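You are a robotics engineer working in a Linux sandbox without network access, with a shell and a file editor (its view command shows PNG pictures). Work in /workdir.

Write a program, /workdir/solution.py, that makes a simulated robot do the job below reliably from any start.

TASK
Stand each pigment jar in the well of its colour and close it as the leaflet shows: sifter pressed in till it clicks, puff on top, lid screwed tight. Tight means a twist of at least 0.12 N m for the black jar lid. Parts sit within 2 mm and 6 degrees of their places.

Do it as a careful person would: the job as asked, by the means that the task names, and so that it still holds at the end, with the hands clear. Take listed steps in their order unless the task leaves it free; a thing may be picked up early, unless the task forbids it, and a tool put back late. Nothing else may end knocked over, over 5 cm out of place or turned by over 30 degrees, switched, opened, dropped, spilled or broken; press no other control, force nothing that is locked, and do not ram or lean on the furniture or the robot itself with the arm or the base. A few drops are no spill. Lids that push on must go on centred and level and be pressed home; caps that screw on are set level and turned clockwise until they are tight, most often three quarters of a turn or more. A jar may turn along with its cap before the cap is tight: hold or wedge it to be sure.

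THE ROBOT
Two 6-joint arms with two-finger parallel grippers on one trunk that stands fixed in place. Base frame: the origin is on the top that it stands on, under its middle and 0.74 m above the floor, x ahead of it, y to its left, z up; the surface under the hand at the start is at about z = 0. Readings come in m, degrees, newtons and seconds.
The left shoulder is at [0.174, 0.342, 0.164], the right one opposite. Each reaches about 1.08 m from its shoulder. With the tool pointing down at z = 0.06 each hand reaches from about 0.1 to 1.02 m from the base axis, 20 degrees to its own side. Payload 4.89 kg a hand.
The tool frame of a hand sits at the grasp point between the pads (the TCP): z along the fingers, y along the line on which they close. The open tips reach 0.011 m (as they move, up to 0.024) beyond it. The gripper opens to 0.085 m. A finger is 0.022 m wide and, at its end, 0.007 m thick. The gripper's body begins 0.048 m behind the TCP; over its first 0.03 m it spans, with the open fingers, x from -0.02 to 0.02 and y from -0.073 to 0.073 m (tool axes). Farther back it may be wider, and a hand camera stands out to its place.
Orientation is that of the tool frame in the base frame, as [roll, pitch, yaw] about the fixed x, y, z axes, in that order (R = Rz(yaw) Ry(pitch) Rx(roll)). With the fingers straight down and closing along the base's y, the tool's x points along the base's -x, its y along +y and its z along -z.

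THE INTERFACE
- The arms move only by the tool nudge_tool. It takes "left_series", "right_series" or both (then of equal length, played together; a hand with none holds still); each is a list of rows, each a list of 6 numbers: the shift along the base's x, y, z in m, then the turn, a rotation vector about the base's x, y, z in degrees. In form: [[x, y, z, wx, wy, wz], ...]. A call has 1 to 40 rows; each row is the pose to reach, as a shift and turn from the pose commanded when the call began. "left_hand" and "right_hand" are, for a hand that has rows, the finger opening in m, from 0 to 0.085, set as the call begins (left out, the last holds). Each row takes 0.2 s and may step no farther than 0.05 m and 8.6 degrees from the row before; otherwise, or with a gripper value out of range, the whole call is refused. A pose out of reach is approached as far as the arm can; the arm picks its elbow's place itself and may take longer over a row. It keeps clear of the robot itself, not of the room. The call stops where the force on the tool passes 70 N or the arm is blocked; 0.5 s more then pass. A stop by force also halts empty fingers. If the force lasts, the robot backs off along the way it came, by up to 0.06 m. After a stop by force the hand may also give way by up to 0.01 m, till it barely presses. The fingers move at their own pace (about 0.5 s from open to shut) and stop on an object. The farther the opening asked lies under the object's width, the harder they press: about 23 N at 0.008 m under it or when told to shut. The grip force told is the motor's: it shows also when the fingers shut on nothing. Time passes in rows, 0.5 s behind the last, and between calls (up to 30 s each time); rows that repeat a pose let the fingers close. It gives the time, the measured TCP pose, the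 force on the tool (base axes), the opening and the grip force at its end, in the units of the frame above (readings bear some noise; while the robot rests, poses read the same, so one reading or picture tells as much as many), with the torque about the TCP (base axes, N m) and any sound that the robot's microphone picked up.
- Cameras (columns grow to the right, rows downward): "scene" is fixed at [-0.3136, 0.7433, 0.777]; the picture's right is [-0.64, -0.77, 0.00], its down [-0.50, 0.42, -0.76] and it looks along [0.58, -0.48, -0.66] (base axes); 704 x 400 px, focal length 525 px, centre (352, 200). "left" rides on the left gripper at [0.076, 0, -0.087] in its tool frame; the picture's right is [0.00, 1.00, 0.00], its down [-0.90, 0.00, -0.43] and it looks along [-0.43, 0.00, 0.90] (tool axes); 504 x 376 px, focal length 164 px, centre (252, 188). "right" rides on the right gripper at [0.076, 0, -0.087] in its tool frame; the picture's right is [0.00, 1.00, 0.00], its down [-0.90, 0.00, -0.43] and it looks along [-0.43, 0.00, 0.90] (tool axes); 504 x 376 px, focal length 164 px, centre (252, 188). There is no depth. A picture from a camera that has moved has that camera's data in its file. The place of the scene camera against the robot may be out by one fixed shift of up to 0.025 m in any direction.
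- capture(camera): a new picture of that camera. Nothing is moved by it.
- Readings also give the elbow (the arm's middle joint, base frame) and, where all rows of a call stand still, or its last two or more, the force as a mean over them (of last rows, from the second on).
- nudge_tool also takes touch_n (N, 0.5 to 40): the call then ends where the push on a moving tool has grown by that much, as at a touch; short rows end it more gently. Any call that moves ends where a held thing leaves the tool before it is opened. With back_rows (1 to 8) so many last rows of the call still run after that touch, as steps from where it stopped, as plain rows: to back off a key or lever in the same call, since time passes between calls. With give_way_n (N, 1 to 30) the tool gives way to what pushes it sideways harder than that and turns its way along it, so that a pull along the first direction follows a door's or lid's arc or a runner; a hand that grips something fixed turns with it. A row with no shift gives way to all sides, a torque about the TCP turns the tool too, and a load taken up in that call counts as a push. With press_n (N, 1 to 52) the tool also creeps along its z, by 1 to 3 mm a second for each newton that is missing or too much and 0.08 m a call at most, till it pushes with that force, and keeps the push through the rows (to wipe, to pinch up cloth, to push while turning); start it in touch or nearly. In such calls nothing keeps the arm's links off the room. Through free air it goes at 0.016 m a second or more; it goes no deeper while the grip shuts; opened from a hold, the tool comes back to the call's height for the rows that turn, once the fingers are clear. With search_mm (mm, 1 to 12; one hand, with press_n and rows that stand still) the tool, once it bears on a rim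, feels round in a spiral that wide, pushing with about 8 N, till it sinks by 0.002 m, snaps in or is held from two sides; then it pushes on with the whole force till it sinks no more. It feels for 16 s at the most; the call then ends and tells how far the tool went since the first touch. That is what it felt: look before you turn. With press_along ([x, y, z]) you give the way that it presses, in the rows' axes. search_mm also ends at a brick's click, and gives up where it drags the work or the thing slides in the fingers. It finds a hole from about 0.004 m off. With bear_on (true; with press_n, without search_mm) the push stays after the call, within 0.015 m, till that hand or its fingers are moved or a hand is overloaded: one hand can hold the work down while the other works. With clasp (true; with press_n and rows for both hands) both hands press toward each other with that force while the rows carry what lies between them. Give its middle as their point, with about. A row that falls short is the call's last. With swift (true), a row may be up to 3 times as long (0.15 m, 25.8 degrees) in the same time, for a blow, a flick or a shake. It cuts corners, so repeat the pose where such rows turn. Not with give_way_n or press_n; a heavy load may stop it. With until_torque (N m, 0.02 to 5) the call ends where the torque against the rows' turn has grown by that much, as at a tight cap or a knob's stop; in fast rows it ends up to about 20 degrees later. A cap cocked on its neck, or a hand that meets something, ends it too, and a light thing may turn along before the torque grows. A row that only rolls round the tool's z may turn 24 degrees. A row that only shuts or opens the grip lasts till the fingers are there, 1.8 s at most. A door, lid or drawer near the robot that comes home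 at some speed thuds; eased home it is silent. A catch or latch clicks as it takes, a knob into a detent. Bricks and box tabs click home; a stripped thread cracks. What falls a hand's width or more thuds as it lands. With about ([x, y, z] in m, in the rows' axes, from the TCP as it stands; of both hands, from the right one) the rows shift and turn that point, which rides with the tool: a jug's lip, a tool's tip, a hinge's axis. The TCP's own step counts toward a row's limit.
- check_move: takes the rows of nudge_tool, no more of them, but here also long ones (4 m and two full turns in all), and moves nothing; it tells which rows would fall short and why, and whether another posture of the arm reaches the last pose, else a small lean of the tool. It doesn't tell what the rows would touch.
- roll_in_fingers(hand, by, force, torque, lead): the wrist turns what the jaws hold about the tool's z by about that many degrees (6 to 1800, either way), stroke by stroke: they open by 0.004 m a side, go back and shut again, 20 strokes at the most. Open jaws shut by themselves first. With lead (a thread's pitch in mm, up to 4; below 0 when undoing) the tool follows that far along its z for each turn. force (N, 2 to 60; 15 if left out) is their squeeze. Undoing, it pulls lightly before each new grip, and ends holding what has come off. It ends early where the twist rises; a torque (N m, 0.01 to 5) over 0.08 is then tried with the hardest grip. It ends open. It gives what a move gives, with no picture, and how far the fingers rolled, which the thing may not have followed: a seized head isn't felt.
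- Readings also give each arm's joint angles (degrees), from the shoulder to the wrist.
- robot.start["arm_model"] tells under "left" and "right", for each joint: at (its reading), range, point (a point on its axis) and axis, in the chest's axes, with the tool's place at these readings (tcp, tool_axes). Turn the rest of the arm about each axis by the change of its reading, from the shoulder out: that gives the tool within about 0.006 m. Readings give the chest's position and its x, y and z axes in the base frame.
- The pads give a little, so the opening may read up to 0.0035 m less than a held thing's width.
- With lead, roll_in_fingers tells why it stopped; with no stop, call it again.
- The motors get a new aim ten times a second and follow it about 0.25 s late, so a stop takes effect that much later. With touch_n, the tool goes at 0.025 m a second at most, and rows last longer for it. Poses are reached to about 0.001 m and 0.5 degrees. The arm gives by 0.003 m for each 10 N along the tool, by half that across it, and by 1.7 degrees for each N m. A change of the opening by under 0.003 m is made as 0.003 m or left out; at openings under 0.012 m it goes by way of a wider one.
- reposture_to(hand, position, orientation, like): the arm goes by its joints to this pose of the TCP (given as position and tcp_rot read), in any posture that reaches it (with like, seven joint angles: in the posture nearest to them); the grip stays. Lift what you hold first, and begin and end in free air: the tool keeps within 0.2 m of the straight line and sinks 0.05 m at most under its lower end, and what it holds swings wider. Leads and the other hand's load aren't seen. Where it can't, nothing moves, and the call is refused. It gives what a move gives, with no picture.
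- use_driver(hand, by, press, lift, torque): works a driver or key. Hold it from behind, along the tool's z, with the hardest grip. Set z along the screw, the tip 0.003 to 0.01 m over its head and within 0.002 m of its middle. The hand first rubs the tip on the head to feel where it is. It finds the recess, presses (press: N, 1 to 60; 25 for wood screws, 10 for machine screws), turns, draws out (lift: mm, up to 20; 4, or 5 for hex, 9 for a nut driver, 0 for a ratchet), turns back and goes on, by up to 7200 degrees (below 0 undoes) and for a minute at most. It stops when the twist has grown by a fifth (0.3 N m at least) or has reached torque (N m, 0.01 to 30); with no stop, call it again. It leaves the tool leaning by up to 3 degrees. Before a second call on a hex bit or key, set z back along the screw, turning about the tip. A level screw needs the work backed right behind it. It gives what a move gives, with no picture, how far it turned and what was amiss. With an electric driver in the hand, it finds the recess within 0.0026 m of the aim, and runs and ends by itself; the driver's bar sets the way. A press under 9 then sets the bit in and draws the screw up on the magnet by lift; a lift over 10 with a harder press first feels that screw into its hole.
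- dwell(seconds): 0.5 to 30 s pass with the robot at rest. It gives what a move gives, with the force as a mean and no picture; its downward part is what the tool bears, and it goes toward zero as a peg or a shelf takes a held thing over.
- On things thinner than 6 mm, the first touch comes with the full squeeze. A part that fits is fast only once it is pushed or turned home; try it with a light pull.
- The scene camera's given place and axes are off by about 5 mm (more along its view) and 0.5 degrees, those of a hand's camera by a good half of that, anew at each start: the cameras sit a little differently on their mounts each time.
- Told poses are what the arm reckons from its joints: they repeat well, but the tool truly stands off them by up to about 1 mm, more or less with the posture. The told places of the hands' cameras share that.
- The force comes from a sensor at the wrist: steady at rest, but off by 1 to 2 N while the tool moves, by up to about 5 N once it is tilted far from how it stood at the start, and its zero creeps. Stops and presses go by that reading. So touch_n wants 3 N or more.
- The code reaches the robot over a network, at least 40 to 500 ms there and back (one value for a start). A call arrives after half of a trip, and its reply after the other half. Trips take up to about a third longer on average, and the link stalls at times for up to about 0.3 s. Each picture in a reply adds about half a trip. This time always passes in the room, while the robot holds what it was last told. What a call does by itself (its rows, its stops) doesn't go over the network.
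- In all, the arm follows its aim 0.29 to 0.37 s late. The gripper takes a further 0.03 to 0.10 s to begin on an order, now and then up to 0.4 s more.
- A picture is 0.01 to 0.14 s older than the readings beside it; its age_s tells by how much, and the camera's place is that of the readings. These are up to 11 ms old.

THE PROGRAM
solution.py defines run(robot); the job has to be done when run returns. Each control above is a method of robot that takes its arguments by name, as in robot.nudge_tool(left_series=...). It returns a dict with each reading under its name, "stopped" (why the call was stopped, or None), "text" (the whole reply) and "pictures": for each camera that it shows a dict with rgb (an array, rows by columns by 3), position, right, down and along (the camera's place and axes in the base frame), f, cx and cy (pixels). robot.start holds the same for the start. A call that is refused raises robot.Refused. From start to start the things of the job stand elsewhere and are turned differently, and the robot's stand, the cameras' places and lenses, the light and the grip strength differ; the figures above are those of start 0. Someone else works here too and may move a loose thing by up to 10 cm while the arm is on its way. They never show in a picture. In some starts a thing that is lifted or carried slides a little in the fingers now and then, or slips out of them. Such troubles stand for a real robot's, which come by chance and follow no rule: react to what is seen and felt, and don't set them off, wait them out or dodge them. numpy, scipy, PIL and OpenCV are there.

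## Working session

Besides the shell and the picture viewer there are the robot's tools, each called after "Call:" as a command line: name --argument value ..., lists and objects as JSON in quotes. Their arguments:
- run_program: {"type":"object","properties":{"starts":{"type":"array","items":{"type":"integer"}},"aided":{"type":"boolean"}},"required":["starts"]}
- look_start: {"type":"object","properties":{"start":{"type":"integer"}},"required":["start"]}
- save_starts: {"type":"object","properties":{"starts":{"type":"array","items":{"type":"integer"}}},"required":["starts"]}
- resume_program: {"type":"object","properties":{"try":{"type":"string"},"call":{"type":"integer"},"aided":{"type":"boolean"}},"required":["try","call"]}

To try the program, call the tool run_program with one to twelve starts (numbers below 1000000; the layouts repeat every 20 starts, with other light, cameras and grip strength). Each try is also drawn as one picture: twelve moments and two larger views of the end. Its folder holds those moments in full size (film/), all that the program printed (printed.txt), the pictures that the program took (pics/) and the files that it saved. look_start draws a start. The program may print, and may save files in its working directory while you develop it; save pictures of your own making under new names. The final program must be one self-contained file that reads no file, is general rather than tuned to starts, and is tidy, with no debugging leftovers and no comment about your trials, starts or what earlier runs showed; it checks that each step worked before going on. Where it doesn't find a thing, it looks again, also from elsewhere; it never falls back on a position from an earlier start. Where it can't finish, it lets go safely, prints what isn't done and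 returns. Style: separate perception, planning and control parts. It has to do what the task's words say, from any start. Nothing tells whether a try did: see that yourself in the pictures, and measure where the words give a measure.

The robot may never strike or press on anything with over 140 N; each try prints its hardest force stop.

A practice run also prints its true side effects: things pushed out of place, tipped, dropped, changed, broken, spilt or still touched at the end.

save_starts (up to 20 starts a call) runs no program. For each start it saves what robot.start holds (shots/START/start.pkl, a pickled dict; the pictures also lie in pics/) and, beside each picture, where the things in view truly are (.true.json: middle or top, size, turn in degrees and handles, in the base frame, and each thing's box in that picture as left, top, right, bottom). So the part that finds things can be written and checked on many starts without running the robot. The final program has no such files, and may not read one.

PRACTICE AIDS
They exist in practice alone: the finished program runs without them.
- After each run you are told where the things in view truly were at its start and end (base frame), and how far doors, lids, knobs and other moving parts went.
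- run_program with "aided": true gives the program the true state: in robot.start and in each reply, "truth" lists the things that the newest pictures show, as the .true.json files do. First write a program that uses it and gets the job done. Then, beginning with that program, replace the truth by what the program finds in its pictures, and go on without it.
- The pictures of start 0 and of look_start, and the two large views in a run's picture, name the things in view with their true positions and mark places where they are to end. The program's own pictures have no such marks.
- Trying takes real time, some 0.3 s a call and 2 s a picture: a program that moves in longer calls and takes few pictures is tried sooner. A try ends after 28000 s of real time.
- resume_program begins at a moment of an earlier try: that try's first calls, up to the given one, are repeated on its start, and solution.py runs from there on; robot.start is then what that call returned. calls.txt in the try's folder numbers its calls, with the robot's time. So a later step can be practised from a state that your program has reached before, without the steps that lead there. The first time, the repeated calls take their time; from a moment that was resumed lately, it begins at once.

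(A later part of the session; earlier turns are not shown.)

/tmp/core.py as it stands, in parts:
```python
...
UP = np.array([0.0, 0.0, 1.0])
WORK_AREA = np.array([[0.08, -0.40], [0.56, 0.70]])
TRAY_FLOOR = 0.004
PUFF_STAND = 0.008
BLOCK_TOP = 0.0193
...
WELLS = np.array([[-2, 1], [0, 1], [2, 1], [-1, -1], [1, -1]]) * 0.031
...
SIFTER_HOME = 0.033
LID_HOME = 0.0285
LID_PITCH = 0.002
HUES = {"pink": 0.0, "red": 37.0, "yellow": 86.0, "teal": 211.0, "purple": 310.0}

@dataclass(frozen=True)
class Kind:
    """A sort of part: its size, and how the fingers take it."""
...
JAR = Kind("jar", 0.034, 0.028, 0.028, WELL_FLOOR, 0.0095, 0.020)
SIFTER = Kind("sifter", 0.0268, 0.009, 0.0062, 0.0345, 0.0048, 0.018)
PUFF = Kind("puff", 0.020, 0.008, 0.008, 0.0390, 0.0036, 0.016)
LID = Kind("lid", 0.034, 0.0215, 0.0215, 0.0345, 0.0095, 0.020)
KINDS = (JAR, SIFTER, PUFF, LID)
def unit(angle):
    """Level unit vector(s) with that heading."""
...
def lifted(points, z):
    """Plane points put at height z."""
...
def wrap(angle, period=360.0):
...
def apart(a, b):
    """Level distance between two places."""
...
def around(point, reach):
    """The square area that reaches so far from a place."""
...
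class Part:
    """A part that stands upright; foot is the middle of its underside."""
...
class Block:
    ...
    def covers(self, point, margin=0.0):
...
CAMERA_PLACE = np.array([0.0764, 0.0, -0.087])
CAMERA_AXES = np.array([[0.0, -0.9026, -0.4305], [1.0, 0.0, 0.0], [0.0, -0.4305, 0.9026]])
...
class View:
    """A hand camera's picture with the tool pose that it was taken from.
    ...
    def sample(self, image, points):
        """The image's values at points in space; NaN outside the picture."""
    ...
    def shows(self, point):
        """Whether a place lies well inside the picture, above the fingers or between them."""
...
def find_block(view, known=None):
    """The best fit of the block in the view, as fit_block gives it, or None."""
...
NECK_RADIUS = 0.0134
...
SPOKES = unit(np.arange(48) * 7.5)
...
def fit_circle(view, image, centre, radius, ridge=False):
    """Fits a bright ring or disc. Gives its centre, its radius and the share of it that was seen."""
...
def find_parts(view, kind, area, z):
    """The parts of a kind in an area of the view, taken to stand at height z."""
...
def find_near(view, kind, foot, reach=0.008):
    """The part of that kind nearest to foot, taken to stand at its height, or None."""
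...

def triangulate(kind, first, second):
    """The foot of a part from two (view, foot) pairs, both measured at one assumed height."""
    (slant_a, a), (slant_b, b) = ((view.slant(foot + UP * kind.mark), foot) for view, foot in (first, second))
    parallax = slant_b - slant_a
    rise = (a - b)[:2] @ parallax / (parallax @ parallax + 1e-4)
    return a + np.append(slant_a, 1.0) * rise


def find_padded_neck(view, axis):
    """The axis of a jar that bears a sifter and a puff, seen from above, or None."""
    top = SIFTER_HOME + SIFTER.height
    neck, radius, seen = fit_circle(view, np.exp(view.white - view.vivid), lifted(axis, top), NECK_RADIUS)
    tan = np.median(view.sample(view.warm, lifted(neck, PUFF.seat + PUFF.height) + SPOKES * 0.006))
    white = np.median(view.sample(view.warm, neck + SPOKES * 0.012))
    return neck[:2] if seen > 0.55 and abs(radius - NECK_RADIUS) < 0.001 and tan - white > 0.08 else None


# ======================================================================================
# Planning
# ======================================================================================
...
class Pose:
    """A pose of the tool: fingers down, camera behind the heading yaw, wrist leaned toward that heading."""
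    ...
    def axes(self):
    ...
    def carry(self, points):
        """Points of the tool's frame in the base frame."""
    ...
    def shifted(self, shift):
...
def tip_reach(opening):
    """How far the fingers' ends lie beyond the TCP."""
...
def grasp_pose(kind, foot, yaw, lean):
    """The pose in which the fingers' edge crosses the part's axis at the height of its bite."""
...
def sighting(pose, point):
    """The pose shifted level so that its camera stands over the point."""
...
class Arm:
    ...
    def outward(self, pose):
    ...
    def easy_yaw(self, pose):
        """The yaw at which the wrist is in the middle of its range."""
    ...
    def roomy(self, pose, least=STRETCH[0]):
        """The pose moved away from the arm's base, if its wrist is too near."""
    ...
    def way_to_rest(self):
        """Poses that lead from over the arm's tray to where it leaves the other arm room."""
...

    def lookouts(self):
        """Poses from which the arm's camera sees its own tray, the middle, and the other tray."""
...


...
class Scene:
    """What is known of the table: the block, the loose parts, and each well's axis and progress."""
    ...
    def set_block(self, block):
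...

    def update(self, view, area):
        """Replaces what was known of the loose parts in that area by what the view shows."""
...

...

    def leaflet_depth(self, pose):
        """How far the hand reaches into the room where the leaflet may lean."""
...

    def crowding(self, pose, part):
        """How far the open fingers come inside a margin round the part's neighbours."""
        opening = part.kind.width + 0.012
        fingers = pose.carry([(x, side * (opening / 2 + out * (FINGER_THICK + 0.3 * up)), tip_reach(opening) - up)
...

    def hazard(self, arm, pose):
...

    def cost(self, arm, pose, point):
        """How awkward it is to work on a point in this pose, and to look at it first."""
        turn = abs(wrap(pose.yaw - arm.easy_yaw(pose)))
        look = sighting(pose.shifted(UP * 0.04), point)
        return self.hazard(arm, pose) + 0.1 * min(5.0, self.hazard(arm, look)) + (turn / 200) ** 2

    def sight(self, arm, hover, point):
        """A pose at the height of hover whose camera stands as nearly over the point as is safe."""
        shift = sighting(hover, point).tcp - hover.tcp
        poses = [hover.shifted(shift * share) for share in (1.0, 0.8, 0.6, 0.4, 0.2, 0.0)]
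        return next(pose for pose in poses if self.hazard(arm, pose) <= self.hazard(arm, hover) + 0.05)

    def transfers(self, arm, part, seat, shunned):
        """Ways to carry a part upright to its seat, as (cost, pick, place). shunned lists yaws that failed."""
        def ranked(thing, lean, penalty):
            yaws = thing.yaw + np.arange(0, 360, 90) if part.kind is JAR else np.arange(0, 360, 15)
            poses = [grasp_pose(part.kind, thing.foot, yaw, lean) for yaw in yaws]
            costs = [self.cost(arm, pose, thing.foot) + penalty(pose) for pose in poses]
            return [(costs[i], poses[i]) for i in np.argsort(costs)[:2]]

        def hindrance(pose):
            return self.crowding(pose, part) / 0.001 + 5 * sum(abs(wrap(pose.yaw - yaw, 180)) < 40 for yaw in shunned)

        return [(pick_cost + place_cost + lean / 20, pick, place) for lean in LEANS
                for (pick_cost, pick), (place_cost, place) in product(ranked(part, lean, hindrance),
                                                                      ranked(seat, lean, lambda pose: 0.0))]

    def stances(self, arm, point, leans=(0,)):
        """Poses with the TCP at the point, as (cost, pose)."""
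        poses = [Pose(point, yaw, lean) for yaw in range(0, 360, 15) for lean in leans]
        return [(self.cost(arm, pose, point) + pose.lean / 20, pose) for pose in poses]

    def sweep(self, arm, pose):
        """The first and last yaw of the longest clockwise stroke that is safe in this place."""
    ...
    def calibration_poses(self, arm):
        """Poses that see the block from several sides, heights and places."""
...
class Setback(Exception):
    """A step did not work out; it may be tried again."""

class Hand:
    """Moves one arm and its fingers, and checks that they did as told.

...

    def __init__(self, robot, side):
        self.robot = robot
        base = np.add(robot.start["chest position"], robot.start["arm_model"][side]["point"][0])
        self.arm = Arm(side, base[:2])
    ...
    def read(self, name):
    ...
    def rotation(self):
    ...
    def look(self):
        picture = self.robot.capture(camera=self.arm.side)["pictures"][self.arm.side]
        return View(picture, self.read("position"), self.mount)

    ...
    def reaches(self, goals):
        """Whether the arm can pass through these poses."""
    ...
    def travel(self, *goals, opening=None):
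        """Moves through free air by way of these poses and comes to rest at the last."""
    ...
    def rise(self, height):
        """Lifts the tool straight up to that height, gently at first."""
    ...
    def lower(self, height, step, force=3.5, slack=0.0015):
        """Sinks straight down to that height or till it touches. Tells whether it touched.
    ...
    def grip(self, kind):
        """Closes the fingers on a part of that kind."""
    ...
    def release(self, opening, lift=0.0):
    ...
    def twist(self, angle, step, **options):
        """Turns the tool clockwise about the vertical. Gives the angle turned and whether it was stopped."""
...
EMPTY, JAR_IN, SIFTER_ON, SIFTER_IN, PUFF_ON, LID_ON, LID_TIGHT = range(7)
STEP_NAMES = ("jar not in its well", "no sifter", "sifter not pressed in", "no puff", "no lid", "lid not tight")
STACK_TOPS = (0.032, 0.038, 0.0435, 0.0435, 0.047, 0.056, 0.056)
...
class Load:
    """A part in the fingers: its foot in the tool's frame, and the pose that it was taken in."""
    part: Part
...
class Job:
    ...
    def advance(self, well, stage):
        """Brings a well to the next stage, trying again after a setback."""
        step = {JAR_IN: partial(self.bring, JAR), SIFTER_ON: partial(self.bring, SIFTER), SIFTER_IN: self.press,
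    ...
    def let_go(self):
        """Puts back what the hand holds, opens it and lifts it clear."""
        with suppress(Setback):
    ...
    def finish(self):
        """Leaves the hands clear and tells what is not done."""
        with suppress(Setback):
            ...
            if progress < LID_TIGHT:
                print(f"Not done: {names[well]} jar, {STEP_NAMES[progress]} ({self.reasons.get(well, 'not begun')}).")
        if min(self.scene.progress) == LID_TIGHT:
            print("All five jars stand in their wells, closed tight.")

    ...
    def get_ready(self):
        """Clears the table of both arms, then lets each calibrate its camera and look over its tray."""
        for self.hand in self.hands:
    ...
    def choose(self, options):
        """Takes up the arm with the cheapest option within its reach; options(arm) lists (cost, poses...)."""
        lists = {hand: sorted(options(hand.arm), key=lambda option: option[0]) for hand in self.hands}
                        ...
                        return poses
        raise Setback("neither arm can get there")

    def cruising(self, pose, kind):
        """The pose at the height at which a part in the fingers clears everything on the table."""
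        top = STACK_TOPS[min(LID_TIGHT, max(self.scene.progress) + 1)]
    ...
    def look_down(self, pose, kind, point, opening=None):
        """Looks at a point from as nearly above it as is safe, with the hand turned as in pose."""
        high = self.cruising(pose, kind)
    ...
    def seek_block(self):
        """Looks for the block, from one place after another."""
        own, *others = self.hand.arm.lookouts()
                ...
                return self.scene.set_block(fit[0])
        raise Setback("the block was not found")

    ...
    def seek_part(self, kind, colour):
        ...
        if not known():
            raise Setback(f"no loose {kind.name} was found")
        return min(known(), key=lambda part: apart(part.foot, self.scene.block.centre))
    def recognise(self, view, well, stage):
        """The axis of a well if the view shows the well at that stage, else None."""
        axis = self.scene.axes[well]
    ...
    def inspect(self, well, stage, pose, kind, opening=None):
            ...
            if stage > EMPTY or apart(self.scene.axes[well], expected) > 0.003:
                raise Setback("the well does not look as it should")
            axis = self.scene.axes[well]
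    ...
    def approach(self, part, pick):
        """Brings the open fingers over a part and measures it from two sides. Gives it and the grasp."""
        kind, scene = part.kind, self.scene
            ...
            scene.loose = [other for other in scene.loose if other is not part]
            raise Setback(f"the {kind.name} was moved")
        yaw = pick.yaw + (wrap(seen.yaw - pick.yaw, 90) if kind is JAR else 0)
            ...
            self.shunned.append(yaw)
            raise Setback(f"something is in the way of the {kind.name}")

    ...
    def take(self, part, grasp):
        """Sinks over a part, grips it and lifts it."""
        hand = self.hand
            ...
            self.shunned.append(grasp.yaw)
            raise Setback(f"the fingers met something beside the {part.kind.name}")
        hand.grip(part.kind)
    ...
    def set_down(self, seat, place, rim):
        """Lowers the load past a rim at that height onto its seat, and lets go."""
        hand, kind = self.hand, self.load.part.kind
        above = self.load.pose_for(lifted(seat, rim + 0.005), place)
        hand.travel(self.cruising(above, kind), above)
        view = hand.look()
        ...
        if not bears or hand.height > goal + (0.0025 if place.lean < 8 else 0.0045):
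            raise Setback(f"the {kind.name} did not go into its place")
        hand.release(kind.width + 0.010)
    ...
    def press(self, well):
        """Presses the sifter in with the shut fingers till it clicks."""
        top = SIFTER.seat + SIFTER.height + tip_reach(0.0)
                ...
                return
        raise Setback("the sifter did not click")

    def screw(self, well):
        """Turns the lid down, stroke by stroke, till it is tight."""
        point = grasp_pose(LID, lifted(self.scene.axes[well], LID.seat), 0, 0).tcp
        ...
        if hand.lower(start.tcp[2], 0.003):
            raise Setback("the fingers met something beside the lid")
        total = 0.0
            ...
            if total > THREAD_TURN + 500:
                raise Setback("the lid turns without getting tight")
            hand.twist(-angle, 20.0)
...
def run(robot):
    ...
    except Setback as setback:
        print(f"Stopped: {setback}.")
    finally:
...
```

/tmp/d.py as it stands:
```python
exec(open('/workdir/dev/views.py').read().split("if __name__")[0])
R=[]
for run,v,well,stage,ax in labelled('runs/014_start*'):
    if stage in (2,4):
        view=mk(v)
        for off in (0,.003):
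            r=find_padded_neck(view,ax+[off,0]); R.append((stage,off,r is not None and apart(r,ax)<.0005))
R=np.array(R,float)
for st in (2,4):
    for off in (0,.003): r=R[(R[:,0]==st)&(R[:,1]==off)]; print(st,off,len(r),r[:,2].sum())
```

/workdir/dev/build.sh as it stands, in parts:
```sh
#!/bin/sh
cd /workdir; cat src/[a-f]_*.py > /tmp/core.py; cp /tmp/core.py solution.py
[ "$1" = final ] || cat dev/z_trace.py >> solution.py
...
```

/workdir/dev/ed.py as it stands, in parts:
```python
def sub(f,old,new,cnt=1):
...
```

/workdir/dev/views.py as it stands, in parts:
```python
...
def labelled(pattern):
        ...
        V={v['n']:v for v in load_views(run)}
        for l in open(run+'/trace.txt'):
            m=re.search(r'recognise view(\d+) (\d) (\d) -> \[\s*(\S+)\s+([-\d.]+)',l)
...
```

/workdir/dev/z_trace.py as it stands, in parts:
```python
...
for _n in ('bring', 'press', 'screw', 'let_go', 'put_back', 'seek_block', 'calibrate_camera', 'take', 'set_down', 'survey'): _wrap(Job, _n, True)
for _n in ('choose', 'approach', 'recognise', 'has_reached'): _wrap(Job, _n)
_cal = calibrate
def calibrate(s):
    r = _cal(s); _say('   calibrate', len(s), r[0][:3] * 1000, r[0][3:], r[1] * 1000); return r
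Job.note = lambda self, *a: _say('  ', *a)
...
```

```bash
cd /workdir && python - <<'EOF'
exec(open('/workdir/dev/ed.py').read())
between(C,"def find_padded_neck",None,'''def find_padded_neck(view, axis):
    """The axis of a jar that bears a sifter with a puff in its middle, seen from above, or None."""
    top = lifted(axis, SIFTER_HOME + SIFTER.height)
    neck, radius, neck_seen = fit_circle(view, np.exp(view.white - view.vivid), top, NECK_RADIUS)
    puff, _, puff_seen = fit_circle(view, view.tan, lifted(neck, PUFF.seat + PUFF.mark), PUFF.width / 2)
    tan, white = (np.median(view.sample(view.warm, neck + SPOKES * ring)) for ring in (0.006, 0.012))
    found = min(neck_seen, puff_seen) > 0.5 and abs(radius - NECK_RADIUS) < 0.001 and tan - white > 0.08
    return neck[:2] if found and apart(puff, neck) < 0.0018 else None


''')
between(C,"def triangulate","def find_padded_neck",'''def triangulate(kind, first, second):
    """The foot of a part from two (view, foot) pairs, both measured at one assumed height.

    Where the height comes out near that of a known surface, the part is taken to stand on it.
    """
    (slant_a, a), (slant_b, b) = sorted(((view.slant(foot + UP * kind.mark), foot) for view, foot in (first, second)),
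                                        key=lambda sight: np.hypot(*sight[0]))
    parallax = slant_b - slant_a
    height = a[2] + (a - b)[:2] @ parallax / (parallax @ parallax + 1e-4)
    surfaces = (PUFF_STAND, TRAY_FLOOR) if kind is PUFF else (TRAY_FLOOR,)
    height = next((level for level in (*surfaces, 0.0, BLOCK_TOP) if abs(level - height) < 0.002), height)
    return a + np.append(slant_a, 1.0) * (height - a[2])


''')

# ---- planning
between(D,"    def lookouts(self):","@dataclass\nclass Scene",'''    def lookouts(self, yaw=0.0):
        """Poses from which the arm's camera sees its own tray, the middle, and then the rest of the table."""
        own, other = (0.46, -0.02) if self.side == "left" else (-0.13, 0.33)
        places = [(0.40, own, 0.17, 0), (0.37, 0.16, 0.17, 5), (0.32, 0.10, 0.14, 12), (0.42, 0.22, 0.14, 0),
                  (0.33, own - 0.07, 0.14, 12), (0.42, own - 0.07, 0.14, 0), (0.42, own + 0.09, 0.14, 0),
                  (0.33, own + 0.09, 0.14, 12), (0.39, other, 0.17, 5)]
        return [self.roomy(Pose(np.array([x, y, z]), yaw, lean)) for x, y, z, lean in places]


''')
between(D,"    def update(self, view, area):","    def leaflet_depth",'''    def forget(self, point):
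        self.loose = [part for part in self.loose if apart(part.foot, point) > 0.012]

    def add(self, part):
        self.forget(part.foot)
        self.loose.append(part)

    def update(self, view, area):
        """Replaces what was known of the loose parts in that area by what the view shows."""
        def in_view(part):
            return np.all((area[0] < part.foot[:2]) & (part.foot[:2] < area[1])) and view.shows(part.foot)

        self.loose = [part for part in self.loose if not in_view(part)]
        for kind in reversed(KINDS):
            for part in find_parts(view, kind, area, PUFF_STAND if kind is PUFF else TRAY_FLOOR):
                if not self.block.covers(part.foot, 0.005):
                    self.add(part)

    def add_strays(self, view, kind, well):
        """Notes parts of a kind that lie on the block, or askew on the given well."""
        askew = find_near(view, kind, lifted(self.axes[well], kind.seat + 0.004), 0.018)
        if askew:
            self.add(askew)
        for part in find_parts(view, kind, around(self.block.centre, 0.115), BLOCK_TOP):
            seated = part.foot[:2] + view.slant(part.foot + UP * kind.mark) * (kind.seat - BLOCK_TOP)
            if self.block.covers(part.foot) and all(apart(seated, axis) > 0.018 for axis in self.axes):
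                self.add(part)

''')
sub(D,"opening = part.kind.width + 0.012","opening = part.kind.width + FINGER_ROOM")
between(D,"    def cost(self, arm, pose, point):","    def transfers",'''    def cost(self, arm, pose, point):
        """How awkward it is to work on a point in this pose, and to look at it first."""
        turn = abs(wrap(pose.yaw - arm.easy_yaw(pose)))
        far = max(0.0, np.hypot(*arm.outward(pose)) - 0.6)
        look = sighting(pose.shifted(UP * 0.04), point)
        return self.hazard(arm, pose) + 0.1 * min(5.0, self.hazard(arm, look)) + (turn / 200) ** 2 + 5 * far

    def sights(self, arm, hover, point, unlike=None):
        """Poses level with hover for a look at a point, best first: safe, steep and clear of the fingers.

        With unlike, a pose of another look, the two lines of sight are to differ enough to tell a height.
        """
        def slant(pose):
            line = pose.carry(CAMERA_PLACE) - point
            return line[:2] / line[2]

        def flaws(pose):
            _, down, along = (point - pose.carry(CAMERA_PLACE)) @ pose.axes @ CAMERA_AXES
            alike = max(0.0, 0.45 - np.hypot(*(slant(pose) - slant(unlike)))) if unlike else 0.0
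            return np.hypot(*slant(pose)) + 10 * max(0.0, down / along + 0.12) + 4 * alike + 3 * self.hazard(arm, pose)

        over = sighting(hover, point)
        return sorted((over.shifted(ahead * unit(hover.yaw) + aside * unit(hover.yaw + 90))
                       for ahead in np.arange(-3, 3) * 0.025 for aside in np.arange(-2, 3) * 0.035), key=flaws)

''')
sub(D,'''            return self.crowding(pose, part) / 0.001 + 5 * sum(abs(wrap(pose.yaw - yaw, 180)) < 40 for yaw in shunned)
''','''            oblique = abs(wrap(pose.yaw, 90)) / 20   # close to a tray's rim, fingers fit only along it
            return (self.crowding(pose, part) / 0.001 + oblique * bool(shunned)
                    + 3 * sum(abs(wrap(pose.yaw - yaw, 180)) < 25 for yaw in shunned))
''')
sub(D,'''    def stances(self, arm, point, leans=(0,)):
        """Poses with the TCP at the point, as (cost, pose)."""
        poses = [Pose(point, yaw, lean) for yaw in range(0, 360, 15) for lean in leans]
        return [(self.cost(arm, pose, point) + pose.lean / 20, pose) for pose in poses]
''','''    def stances(self, arm, point, shunned, leans=(0,)):
        """Poses with the TCP at the point, as (cost, pose). shunned lists yaws that failed."""
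        poses = [Pose(point, yaw, lean) for yaw in range(0, 360, 15) for lean in leans]
        return [(self.cost(arm, pose, point) + pose.lean / 20 + sum(abs(wrap(pose.yaw - yaw)) < 40 for yaw in shunned),
                 pose) for pose in poses]
''')

# ---- control
sub(E,'return View(picture, self.read("position"), self.mount)','return View(picture, self.read("position"), self.read("width"), self.mount)')
sub(E,'''class Hand:''','''class DeadEnd(Setback):
    """A setback that trying again at once will not mend."""


class Hand:''')
EOF
cat > src/f_job.py <<'EOF'
# ======================================================================================
# The job
# ======================================================================================

EMPTY, JAR_IN, SIFTER_ON, SIFTER_IN, PUFF_ON, LID_ON, LID_TIGHT = range(7)
STEP_NAMES = ("not in its well", "no sifter", "sifter not pressed in", "no puff", "no lid", "lid not tight")
STACK_TOPS = (0.032, 0.038, 0.0435, 0.0435, 0.047, 0.056, 0.056)
BROUGHT = {JAR_IN: JAR, SIFTER_ON: SIFTER, PUFF_ON: PUFF, LID_ON: LID}
ATTEMPTS = 8
TIGHT = 0.24            # N m, twice what is asked for
THREAD_TURN = 1070.0    # from a lid that rests on the neck to one that is down


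@dataclass
class Load:
    """A part in the fingers: its foot in the tool's frame, and the pose that it was taken in."""
    part: Part
    offset: np.ndarray
    taken: Pose

    def pose_for(self, foot, like):
        return replace(like, tcp=foot - like.axes @ self.offset)


class Job:
    def __init__(self, robot):
        self.hands = [Hand(robot, side) for side in ("right", "left")]
        self.hand = None
        self.load = None
        self.scene = Scene()
        self.searches = 0
        self.in_doubt = False     # whether the well at hand may be otherwise than last seen
        self.failed_grasps = []
        self.failed_stances = []
        self.lid_turns = [0.0] * len(WELLS)
        self.reasons = {}

    # ---- the order of work ----

    def run(self):
        self.get_ready()
        for stages in ((JAR_IN,), (SIFTER_ON, SIFTER_IN), (PUFF_ON,), (LID_ON, LID_TIGHT), range(JAR_IN, LID_TIGHT + 1)):
            for well, stage in product(range(len(WELLS)), stages):
                if self.scene.progress[well] == stage - 1:
                    self.advance(well, stage)

    def advance(self, well, stage):
        """Brings a well to the next stage, trying again after a setback."""
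        step = {SIFTER_IN: self.press, LID_TIGHT: self.screw}.get(stage, self.bring)
        self.failed_grasps, self.failed_stances = [], []
        self.in_doubt = well in self.reasons
        for _ in range(ATTEMPTS):
            try:
                if not (self.in_doubt and self.take_stock(well, stage)):
                    step(well)
                self.scene.progress[well] = stage
                self.reasons.pop(well, None)
                return
            except Setback as setback:
                self.reasons[well] = str(setback)
                self.let_go()
                if isinstance(setback, DeadEnd):
                    return

    def let_go(self):
        """Puts back what the hand holds, opens it and lifts it clear."""
        load, self.load = self.load, None
        if not self.hand:
            return
        with suppress(Setback):
            if load and self.hand.hold_force:
                self.put_back(load)
        with suppress(Setback):
            self.hand.release(min(0.085, float(self.hand.read("width")) + FINGER_ROOM))
            self.hand.rise(0.11)

    def finish(self):
        """Leaves the hands clear and tells what is not done."""
        self.let_go()
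        with suppress(Setback):
            self.rest()
        names = self.scene.block.colours if self.scene.block else list(HUES)
        for well, progress in enumerate(self.scene.progress):
            if progress < LID_TIGHT:
                print(f"Not done: {names[well]} jar, {STEP_NAMES[progress]} ({self.reasons.get(well, 'not begun')}).")
        if min(self.scene.progress) == LID_TIGHT:
            print("All five jars stand in their wells, closed tight.")

    # ---- the two arms ----

    def get_ready(self):
        """Clears the table of both arms, then lets each calibrate its camera and look over its tray."""
        for self.hand in self.hands:
            x, y, z = self.hand.pose.tcp
            self.hand.travel(replace(self.hand.pose, tcp=np.array([min(x, 0.40), y, max(z, 0.25)])))
            self.rest()
        for hand in list(self.hands):
            self.use(hand)
            if self.calibrate_camera():
                self.survey(hand.arm.lookouts()[0])
            else:
                self.hands.remove(hand)
        if not self.hands:
            raise Setback("no camera could be calibrated on the block")

    def rest(self):
        if self.hand:
            self.hand.rise(0.12)
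            self.hand.travel(*self.hand.arm.way_to_rest(), opening=0.085)
            self.hand = None

    def use(self, hand):
        if hand is not self.hand:
            self.rest()
            self.hand = hand
            hand.travel(*hand.arm.way_to_rest()[-2::-1])

    def choose(self, options):
        """Takes up the arm with the cheapest option within its reach; options(arm) lists (cost, poses...)."""
        lists = {hand: sorted(options(hand.arm), key=lambda option: option[0]) for hand in self.hands}
        for hand in sorted(self.hands, key=lambda hand: lists[hand][0][0] + 0.6 * (hand is not self.hand)):
            for cost, *poses in lists[hand][:24]:
                if cost < 14:
                    self.use(hand)
                    way = [stop for pose in poses for stop in (pose.shifted(UP * 0.05), pose, pose.shifted(UP * 0.05))]
                    if hand.reaches(way):
                        return poses
        raise Setback("neither arm can get there")

    def stand_over(self, well, height, leans=(0,)):
        """Takes up an arm that can hold its TCP at that height over a well. Gives the pose."""
        point = lifted(self.scene.axes[well], height)
        pose, = self.choose(lambda arm: self.scene.stances(arm, point, self.failed_stances, leans))
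        self.failed_stances.append(pose.yaw)
        return pose

    def cruising(self, pose, kind):
        """The pose at the height at which a part in the fingers clears everything on the table."""
        top = STACK_TOPS[min(LID_TIGHT, max(self.scene.progress) + 1)]
        height = grasp_pose(kind, UP * (top + 0.016), pose.yaw, pose.lean).tcp[2]
        return replace(pose, tcp=lifted(pose.tcp, height))

    # ---- looking ----

    def look_from(self, pose, opening=None):
        self.hand.travel(pose, opening=opening)
        return self.hand.look()

    def look_down(self, pose, kind, point, opening=None, unlike=None):
        """Looks at a point from as nearly above it as is safe, with the hand turned as in pose."""
        high = self.cruising(pose, kind)
        self.hand.rise(high.tcp[2])
        sights = self.scene.sights(self.hand.arm, high, point, unlike)[:12]
        return self.look_from(next((sight for sight in sights if self.hand.reaches([sight])), high), opening)

    def survey(self, pose):
        view = self.look_from(pose, 0.085)
        self.scene.update(view, WORK_AREA)
        return view

    def lookouts(self):
        """The arm's lookouts, with the hand turned otherwise from one search to the next."""
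        self.searches += 1
        return self.hand.arm.lookouts((25, 0, -25)[self.searches % 3])

    def seek_block(self):
        """Looks for the block, from one place after another."""
        own, *others = self.lookouts()
        self.hand.rise(0.11)
        for pose in others + [own]:
            fit = self.hand.reaches([pose]) and find_block(self.look_from(pose, 0.085), self.scene.block)
            if fit:
                return self.scene.set_block(fit[0])
        raise Setback("the block was not found")

    def calibrate_camera(self):
        """Finds how the hand's camera sits on its mount, from views of the block. Tells whether it did."""
        for _ in range(3):
            with suppress(Setback):
                self.seek_block()
                views = [self.look_from(pose) for pose in self.scene.calibration_poses(self.hand.arm)
                         if self.hand.reaches([pose])]
                sightings = [(view, fit) for view in views if (fit := find_block(view, self.scene.block))]
                if len(sightings) >= 5:
                    mount, block, misfit = calibrate(sightings)
                    if misfit < 0.0005:
                        self.hand.mount = mount
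                        self.scene.set_block(block)
                        return True
        return False

    def seek_part(self, kind, well):
        """The loose part of a kind that suits a well and lies nearest; where none is known, both arms look."""
        def known():
            return [part for part in self.scene.loose
                    if part.kind is kind and part.colour in ("", self.scene.block.colours[well])]

        for hand in sorted(self.hands, key=lambda hand: (hand.arm.side == "left") != (kind in (JAR, SIFTER))):
            if not known():
                self.use(hand)
                hand.rise(0.11)
                for pose in self.lookouts():
                    if not known() and hand.reaches([pose]):
                        self.scene.add_strays(self.survey(pose), kind, well)
        if not known():
            raise DeadEnd(f"no loose {kind.name} was found")
        return min(known(), key=lambda part: apart(part.foot, self.scene.axes[well]))

    def recognise(self, view, well, stage):
        """The axis of a well if the view shows the well at that stage, else None."""
        axis = self.scene.axes[well]
        if stage == EMPTY:
            fit = find_block(view, self.scene.block)
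            if fit:
                self.scene.set_block(fit[0])
            return fit and self.scene.axes[well]
        if stage == PUFF_ON:
            return find_padded_neck(view, axis)
        kind, height = {JAR_IN: (JAR, JAR.seat), SIFTER_ON: (SIFTER, SIFTER.seat), SIFTER_IN: (SIFTER, SIFTER_HOME),
                        LID_ON: (LID, LID.seat), LID_TIGHT: (LID, LID_HOME)}[stage]
        part = find_near(view, kind, lifted(axis, height))
        return part.foot[:2] if part and part.colour in ("", self.scene.block.colours[well]) else None

    def inspect(self, well, stage, pose, opening=None, leeway=0.006):
        """Looks down on a well, checks that it is at that stage and where it was, and gives its axis."""
        expected, kind = self.scene.axes[well], self.load.part.kind if self.load else SIFTER
        self.in_doubt = True
        view = self.look_down(pose, kind, lifted(expected, STACK_TOPS[stage]), opening)
        axis = self.recognise(view, well, stage)
        if axis is None or apart(axis, expected) > leeway:
            raise Setback("the well does not look as it should")
        self.scene.axes[well] = axis
        return axis

    def take_stock(self, well, stage):
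        """After a setback: finds the block anew, and any stray part. Tells whether a part brought is in its place."""
        self.use(self.hand or self.hands[0])
        self.seek_block()
        pose = self.stand_over(well, 0.08, (0, 10, 20))
        view = self.look_down(pose, LID, lifted(self.scene.axes[well], STACK_TOPS[stage]), 0.06)
        fit = find_block(view, self.scene.block)
        if fit:
            self.scene.set_block(fit[0])
        self.in_doubt = False
        if stage not in BROUGHT:
            return False
        axis = self.recognise(view, well, stage)
        if axis is not None and apart(axis, self.scene.axes[well]) < 0.0025:
            self.scene.forget(axis)
            return True
        self.scene.update(view, WORK_AREA)
        self.scene.add_strays(view, BROUGHT[stage], well)
        return False

    # ---- carrying a part ----

    def bring(self, well):
        """Fetches the next part for a well and sets it into its place."""
        stage = self.scene.progress[well]
        kind = BROUGHT[stage + 1]
        part = self.seek_part(kind, well)
        self.scene.forget(part.foot)
        seat = Part(kind, lifted(self.scene.axes[well], kind.seat), self.scene.block.yaw)
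        pick, place = self.choose(lambda arm: self.scene.transfers(arm, part, seat, self.failed_grasps))
        self.take(*self.approach(part, pick))
        axis = self.inspect(well, stage, place)
        if kind is JAR:
            place = replace(place, yaw=place.yaw + wrap(self.scene.block.yaw - place.yaw, 90))
        self.set_down(lifted(axis, kind.seat), place, STACK_TOPS[stage] if stage else BLOCK_TOP)
        self.inspect(well, stage + 1, place, leeway=0.0025)

    def approach(self, part, pick):
        """Brings the open fingers over a part and measures it from two sides. Gives it and the grasp."""
        kind, scene = part.kind, self.scene
        clearance = UP * (max(0.04, part.foot[2] + kind.height + 0.012) - part.foot[2] - kind.bite)
        far = self.look_down(pick, kind, part.foot + UP * kind.mark, kind.width + FINGER_ROOM, pick.shifted(clearance))
        scene.update(far, around(part.foot, 0.11))
        seen = find_near(far, kind, part.foot)
        if not seen or seen.colour != part.colour or abs(wrap(seen.yaw - part.yaw, 90)) > 10:
            raise Setback(f"the {kind.name} was moved")
        yaw = pick.yaw + (wrap(seen.yaw - pick.yaw, 90) if kind is JAR else 0)
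        grasp = grasp_pose(kind, seen.foot, yaw, pick.lean)
        if scene.crowding(grasp, seen) > 0.002 and not self.failed_grasps:
            self.failed_grasps.append(yaw)
            raise Setback(f"something is in the way of the {kind.name}")

        above = grasp.shifted(clearance)
        self.hand.travel(self.cruising(above, kind), above)
        near = self.hand.look()
        again = find_near(near, kind, seen.foot)
        foot = again and triangulate(kind, (far, seen.foot), (near, again.foot))
        if not again or not -0.003 < foot[2] < part.foot[2] + 0.008:
            scene.forget(seen.foot)
            raise Setback(f"the {kind.name} was moved")
        return replace(seen, foot=foot), grasp_pose(kind, foot, yaw, pick.lean)

    def take(self, part, grasp):
        """Sinks over a part, grips it and lifts it."""
        hand = self.hand
        hand.travel(replace(grasp, tcp=lifted(grasp.tcp, hand.height)))
        if hand.lower(grasp.tcp[2], 0.003) and hand.height > grasp.tcp[2] + 0.0015:
            self.failed_grasps.append(grasp.yaw)
            raise Setback(f"the fingers met something beside the {part.kind.name}")
        hand.grip(part.kind)
        offset = hand.rotation.inv().apply(part.foot - hand.read("position")) * [1, 0, 1]
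        self.load, self.in_doubt = Load(part, offset, grasp), True
        self.scene.forget(part.foot)
        hand.rise(self.cruising(grasp, part.kind).tcp[2])

    def set_down(self, seat, place, rim):
        """Lowers the load past a rim at that height onto its seat, and lets go.

        A touch at the wrong height means that the part has slid in the fingers or stands on the rim.
        """
        hand, kind = self.hand, self.load.part.kind
        above = self.load.pose_for(lifted(seat, rim + 0.010), place)
        hand.travel(self.cruising(above, kind), above)
        goal = self.load.pose_for(seat, place).tcp[2]
        bears = hand.lower(goal - 0.004, 0.0012, slack=0.0052 + place.lean * 0.00005)
        self.note("set", bears, hand.height - goal)
        if not bears or hand.height > goal + (0.0025 if place.lean < 8 else 0.0045):
            raise Setback(f"the {kind.name} did not go into its place")
        hand.release(kind.width + FINGER_ROOM)
        self.load = None

    def put_back(self, load):
        """Stands a load where it was taken from, or failing that, on whatever lies beneath."""
        hand, back = self.hand, load.pose_for(load.part.foot, load.taken)
        with suppress(Setback):
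            high = self.cruising(back, load.part.kind)
            hand.rise(high.tcp[2])
            hand.travel(high, back.shifted(UP * 0.02))
            self.scene.add(load.part)
        if hand.hold_force:
            hand.lower(back.tcp[2] - 0.012, 0.0015, slack=0.014)

    def note(self, *what):
        pass

    # ---- closing a jar ----

    def press(self, well):
        """Presses the sifter in with the shut fingers till it clicks."""
        top = SIFTER.seat + SIFTER.height + tip_reach(0.0)
        pose = self.stand_over(well, top)
        pose = replace(pose, tcp=lifted(self.inspect(well, SIFTER_ON, pose, 0.0), top))
        hand = self.hand
        hand.travel(self.cruising(pose, SIFTER), pose.shifted(UP * 0.005))
        hand.sounds = ""
        for force in (22.0, 34.0):
            bears = hand.lower(top - 0.018, 0.0015, force, slack=0.02)
            sunk = top - hand.height
            self.note("press", -sunk, hand.sounds)
            hand.rise(top + 0.008)
            if "snap" in hand.sounds or "click" in hand.sounds:
                return
        if not (bears and 0.0005 < sunk < 0.003):
            raise Setback("the sifter did not click")

    def screw(self, well):
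        """Turns the lid down, stroke by stroke, till it is tight."""
        def grip_pose(yaw):
            down = LID_PITCH * np.clip(self.lid_turns[well], 0, THREAD_TURN) / 360
            return grasp_pose(LID, lifted(axis, LID.seat - down), yaw, 0)

        axis = self.scene.axes[well]
        pose = self.stand_over(well, grip_pose(0).tcp[2])
        axis = self.inspect(well, LID_ON if self.lid_turns[well] < THREAD_TURN / 2 else LID_TIGHT, pose,
                            LID.width + FINGER_ROOM)
        hand = self.hand
        first, last = self.scene.sweep(hand.arm, pose)
        hand.travel(self.cruising(grip_pose(first), LID), grip_pose(first).shifted(UP * 0.018))
        if hand.lower(grip_pose(first).tcp[2], 0.003):
            raise Setback("the fingers met something beside the lid")
        while True:
            angle, torque = self.stroke(first - last, THREAD_TURN - self.lid_turns[well])
            self.note("stroke", angle, self.lid_turns[well] + angle, torque)
            if torque >= TIGHT and self.lid_turns[well] + angle < THREAD_TURN - 200:
                hand.twist(-angle, 8.0)
                raise Setback("the lid jammed before it was down")
            self.lid_turns[well] += angle
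            hand.release(LID.width + FINGER_ROOM, lift=0.0012)
            if torque >= TIGHT:
                break
            if self.lid_turns[well] > 2 * THREAD_TURN:
                raise Setback("the lid turns without getting tight")
            hand.twist(-angle, 20.0)
            hand.travel(grip_pose(first))
        self.inspect(well, LID_TIGHT, hand.pose)

    def stroke(self, span, to_go):
        """Grips the lid and turns it by span at most, slowly near the thread's end. Gives the angle and twist."""
        hand = self.hand
        zero = hand.read("torque")[2]
        hand.grip(LID)
        angle, stopped = hand.twist(span, 16.0 if span < to_go - 150 else 8.0, press_n=4.0, until_torque=0.07)
        torque = hand.read("torque")[2] - zero
        while (stopped or torque > 0.08) and torque < TIGHT and angle < span + 10:
            angle += hand.twist(float(np.interp(torque, [0.13, 0.2], [5.0, 1.2])), 2.5)[0]
            torque = hand.read("torque")[2] - zero
        return angle, torque


def run(robot):
    job = Job(robot)
    try:
        job.run()
    except Setback as setback:
        print(f"Stopped: {setback}.")
    finally:
        job.finish()
EOF
sed -i "s/'recognise', 'has_reached')/'recognise', 'take_stock', 'seek_part')/; s/r\[1\] \* 1000); return r/r[2] * 1000); return r/" dev/z_trace.py; dev/build.sh; python /tmp/d.py; ls dev; awk 'length>120' /tmp/core.py
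```

```text
1281 /tmp/core.py
2 0 78 0.0
2 0.003 78 0.0
4 0 79 79.0
4 0.003 79 79.0
base.py
build.sh
calib_study.py
calls.py
ed.py
ends.py
mont.py
mounts.pkl
sheet.py
t_block.py
t_parts.py
t_puff.py
t_var.py
tr.sh
util.py
views.py
z_trace.py
            return "every row is in reach" in self.robot.check_move(**{f"{self.arm.side}_series": rows.tolist()})["text"]
        for stages in ((JAR_IN,), (SIFTER_ON, SIFTER_IN), (PUFF_ON,), (LID_ON, LID_TIGHT), range(JAR_IN, LID_TIGHT + 1)):
```

```bash
cd /workdir && cat > /tmp/d.py <<'EOF'
exec(open('/workdir/dev/views.py').read().split("if __name__")[0])
import collections
K={0:JAR,1:SIFTER,2:PUFF,3:PUFF,4:LID}; n=collections.Counter(); bad=[]
for run,v,well,stage,ax in labelled('runs/014_start*'):
    if stage not in K: continue
    t=[t for t in v['truth'] or [] if t['name'].startswith('jar block')]
    if not t: continue
    view=mk(v); sc=Scene(); sc.set_block(Block(np.array(t[0]['centre'][:2]),t[0]['yaw'])); sc.axes[well]=ax
    sc.add_strays(view,K[stage],well); n[stage]+=1
    for p in sc.loose: bad.append((run[5:],v['n'],stage,p.kind.name,p.foot.round(3).tolist(),round(apart(p.foot,ax),3)))
print(n,len(bad)); [print(b) for b in bad[:20]]
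EOF
python /tmp/d.py
```

```text
Counter({1: 79, 4: 79, 2: 78, 3: 39, 0: 38}) 162
('014_start1', 102, 1, 'sifter', [0.3, 0.172, 0.039], 0.009)
('014_start1', 124, 1, 'sifter', [0.244, 0.164, 0.039], 0.003)
('014_start1', 145, 1, 'sifter', [0.177, 0.151, 0.039], 0.009)
('014_start1', 170, 1, 'sifter', [0.272, 0.228, 0.039], 0.003)
('014_start1', 222, 1, 'sifter', [0.209, 0.224, 0.039], 0.003)
('014_start1', 235, 1, 'sifter', [0.3, 0.172, 0.039], 0.009)
('014_start1', 264, 1, 'sifter', [0.244, 0.164, 0.039], 0.003)
('014_start1', 272, 2, 'puff', [0.246, 0.16, 0.043], 0.002)
('014_start1', 276, 2, 'puff', [0.245, 0.159, 0.043], 0.002)
('014_start1', 293, 1, 'sifter', [0.177, 0.164, 0.039], 0.009)
('014_start1', 322, 1, 'sifter', [0.266, 0.231, 0.039], 0.009)
('014_start1', 351, 1, 'sifter', [0.209, 0.224, 0.039], 0.003)
('014_start1', 359, 2, 'puff', [0.212, 0.22, 0.043], 0.002)
('014_start1', 363, 2, 'puff', [0.212, 0.22, 0.043], 0.002)
('014_start1', 388, 4, 'lid', [0.307, 0.166, 0.039], 0.001)
('014_start1', 402, 3, 'puff', [0.246, 0.16, 0.043], 0.002)
('014_start1', 410, 4, 'lid', [0.245, 0.161, 0.039], 0.001)
('014_start1', 431, 4, 'lid', [0.183, 0.157, 0.039], 0.0)
('014_start1', 452, 4, 'lid', [0.273, 0.225, 0.039], 0.001)
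('014_start1', 487, 4, 'lid', [0.307, 0.165, 0.039], 0.0)
```

```bash
cd /workdir && cat > /tmp/d.py <<'EOF'
exec(open('/workdir/dev/views.py').read().split("if __name__")[0])
import collections,re
F=collections.defaultdict(list)
def feat(view,mark,kind):
    disc=mark+np.r_[SPOKES[::3]*.003,SPOKES[1::3]*.006]; ring=mark+SPOKES*.012; med=np.median(view.light[:CLEAR_ROWS])
    m=lambda im,p: np.nanmedian(view.sample(im,p))
    return (m(view.light,disc)-med,m(view.warm,disc),m(view.vivid,disc),m(view.light,ring)-m(view.light,disc),m(view.vivid,ring),fit_holes(view,mark)[1])
H={1:(JAR,JAR.seat),2:(SIFTER,SIFTER.seat),4:(PUFF,PUFF.seat),5:(LID,LID.seat),6:(LID,LID_HOME)}
for run,v,well,stage,ax in labelled('runs/014_start*'):
    if stage in H:
        k,z=H[stage]; F[k.name+(str(well) if k is JAR else '')+'_seated'].append(feat(mk(v),lifted(ax,z+k.mark),k))
KK={k.name:k for k in KINDS}
for run in sorted(glob.glob('runs/014_start*')):
    V=load_views(run); ns=[v['n'] for v in V]
    for l in open(run+'/trace.txt'):
        m=re.match(r'\s*(\d+)\s+\S+ take (\w*?)(jar|sifter|puff|lid)\((\S+) (\S+) (\S+)',l)
        if m:
            i=ns.index(int(m[1])); k=KK[m[3]]; foot=np.array([float(x) for x in m.groups()[3:]])
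            for v in V[i-1:i+1]: F[k.name+m[2]+'_loose'].append(feat(mk(v),foot+UP*k.mark,k))
print('light warm vivid ring-light ringvivid holes')
for k in sorted(F): a=np.array(F[k]); print('%-18s'%k,len(a),' | '.join('%5.2f %5.2f'%(lo,hi) for lo,hi in zip(a.min(0),a.max(0))))
EOF
python /tmp/d.py
```

```text
light warm vivid ring-light ringvivid holes
jar0_seated        16 -1.18 -0.90 |  1.84  2.01 |  1.41  1.56 |  1.20  1.38 |  0.02  0.04 |  0.06  0.12
jar1_seated        16 -0.50 -0.14 |  2.21  2.35 |  1.74  1.86 |  0.54  0.63 |  0.01  0.07 |  0.04  0.07
jar2_seated        16 -1.01 -0.57 | -2.03 -1.75 |  1.42  1.63 |  0.99  1.07 |  0.02  0.09 |  0.06  0.10
jar3_seated        16 -1.10 -0.67 | -0.45 -0.35 |  0.67  0.80 |  1.08  1.29 |  0.02  0.08 |  0.06  0.11
jar4_seated        15 -0.52 -0.08 |  0.21  0.28 |  0.38  0.41 |  0.61  0.75 |  0.03  0.06 |  0.04  0.07
jarpink_loose      20 -0.61  0.29 |  0.24  0.40 |  0.40  0.47 |  0.59  0.76 |  0.03  0.07 |  0.02  0.08
jarpurple_loose    16 -1.56 -0.43 | -0.45 -0.28 |  0.71  0.84 |  1.09  1.57 |  0.03  0.09 |  0.06  0.18
jarred_loose       20 -1.20 -0.70 |  1.72  2.06 |  1.31  1.59 |  1.17  1.53 |  0.02  0.15 |  0.05  0.09
jarteal_loose      16 -1.22 -0.42 | -2.05 -1.20 |  1.03  1.65 |  0.94  1.37 |  0.05  0.15 |  0.05  0.10
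jaryellow_loose    16 -0.73  0.25 |  2.16  2.41 |  1.71  1.90 |  0.46  0.68 |  0.02  0.11 |  0.02  0.07
lid_loose          80 -2.38 -1.20 | -0.13  0.42 |  0.05  0.30 |  0.59  1.59 |  0.16  0.47 |  0.06  0.19
lid_seated         78 -2.06 -1.35 | -0.12  0.30 |  0.05  0.22 |  0.57  1.49 |  0.25  0.43 |  0.06  0.14
puff_loose         88 -0.28  0.58 |  0.19  0.46 |  0.14  0.33 | -1.02 -0.41 |  0.03  0.53 | -0.00  0.05
puff_seated        79 -0.11  0.43 |  0.21  0.42 |  0.15  0.29 | -0.27  0.06 |  0.02  0.13 |  0.01  0.07
sifter_loose       80 -0.13  0.92 | -0.26  0.08 |  0.01  0.18 | -0.39  0.44 |  0.01  0.17 |  0.10  0.91
sifter_seated      78  0.02  0.53 | -0.21 -0.00 |  0.01  0.15 | -0.05  0.08 |  0.01  0.12 |  0.20  1.06
```

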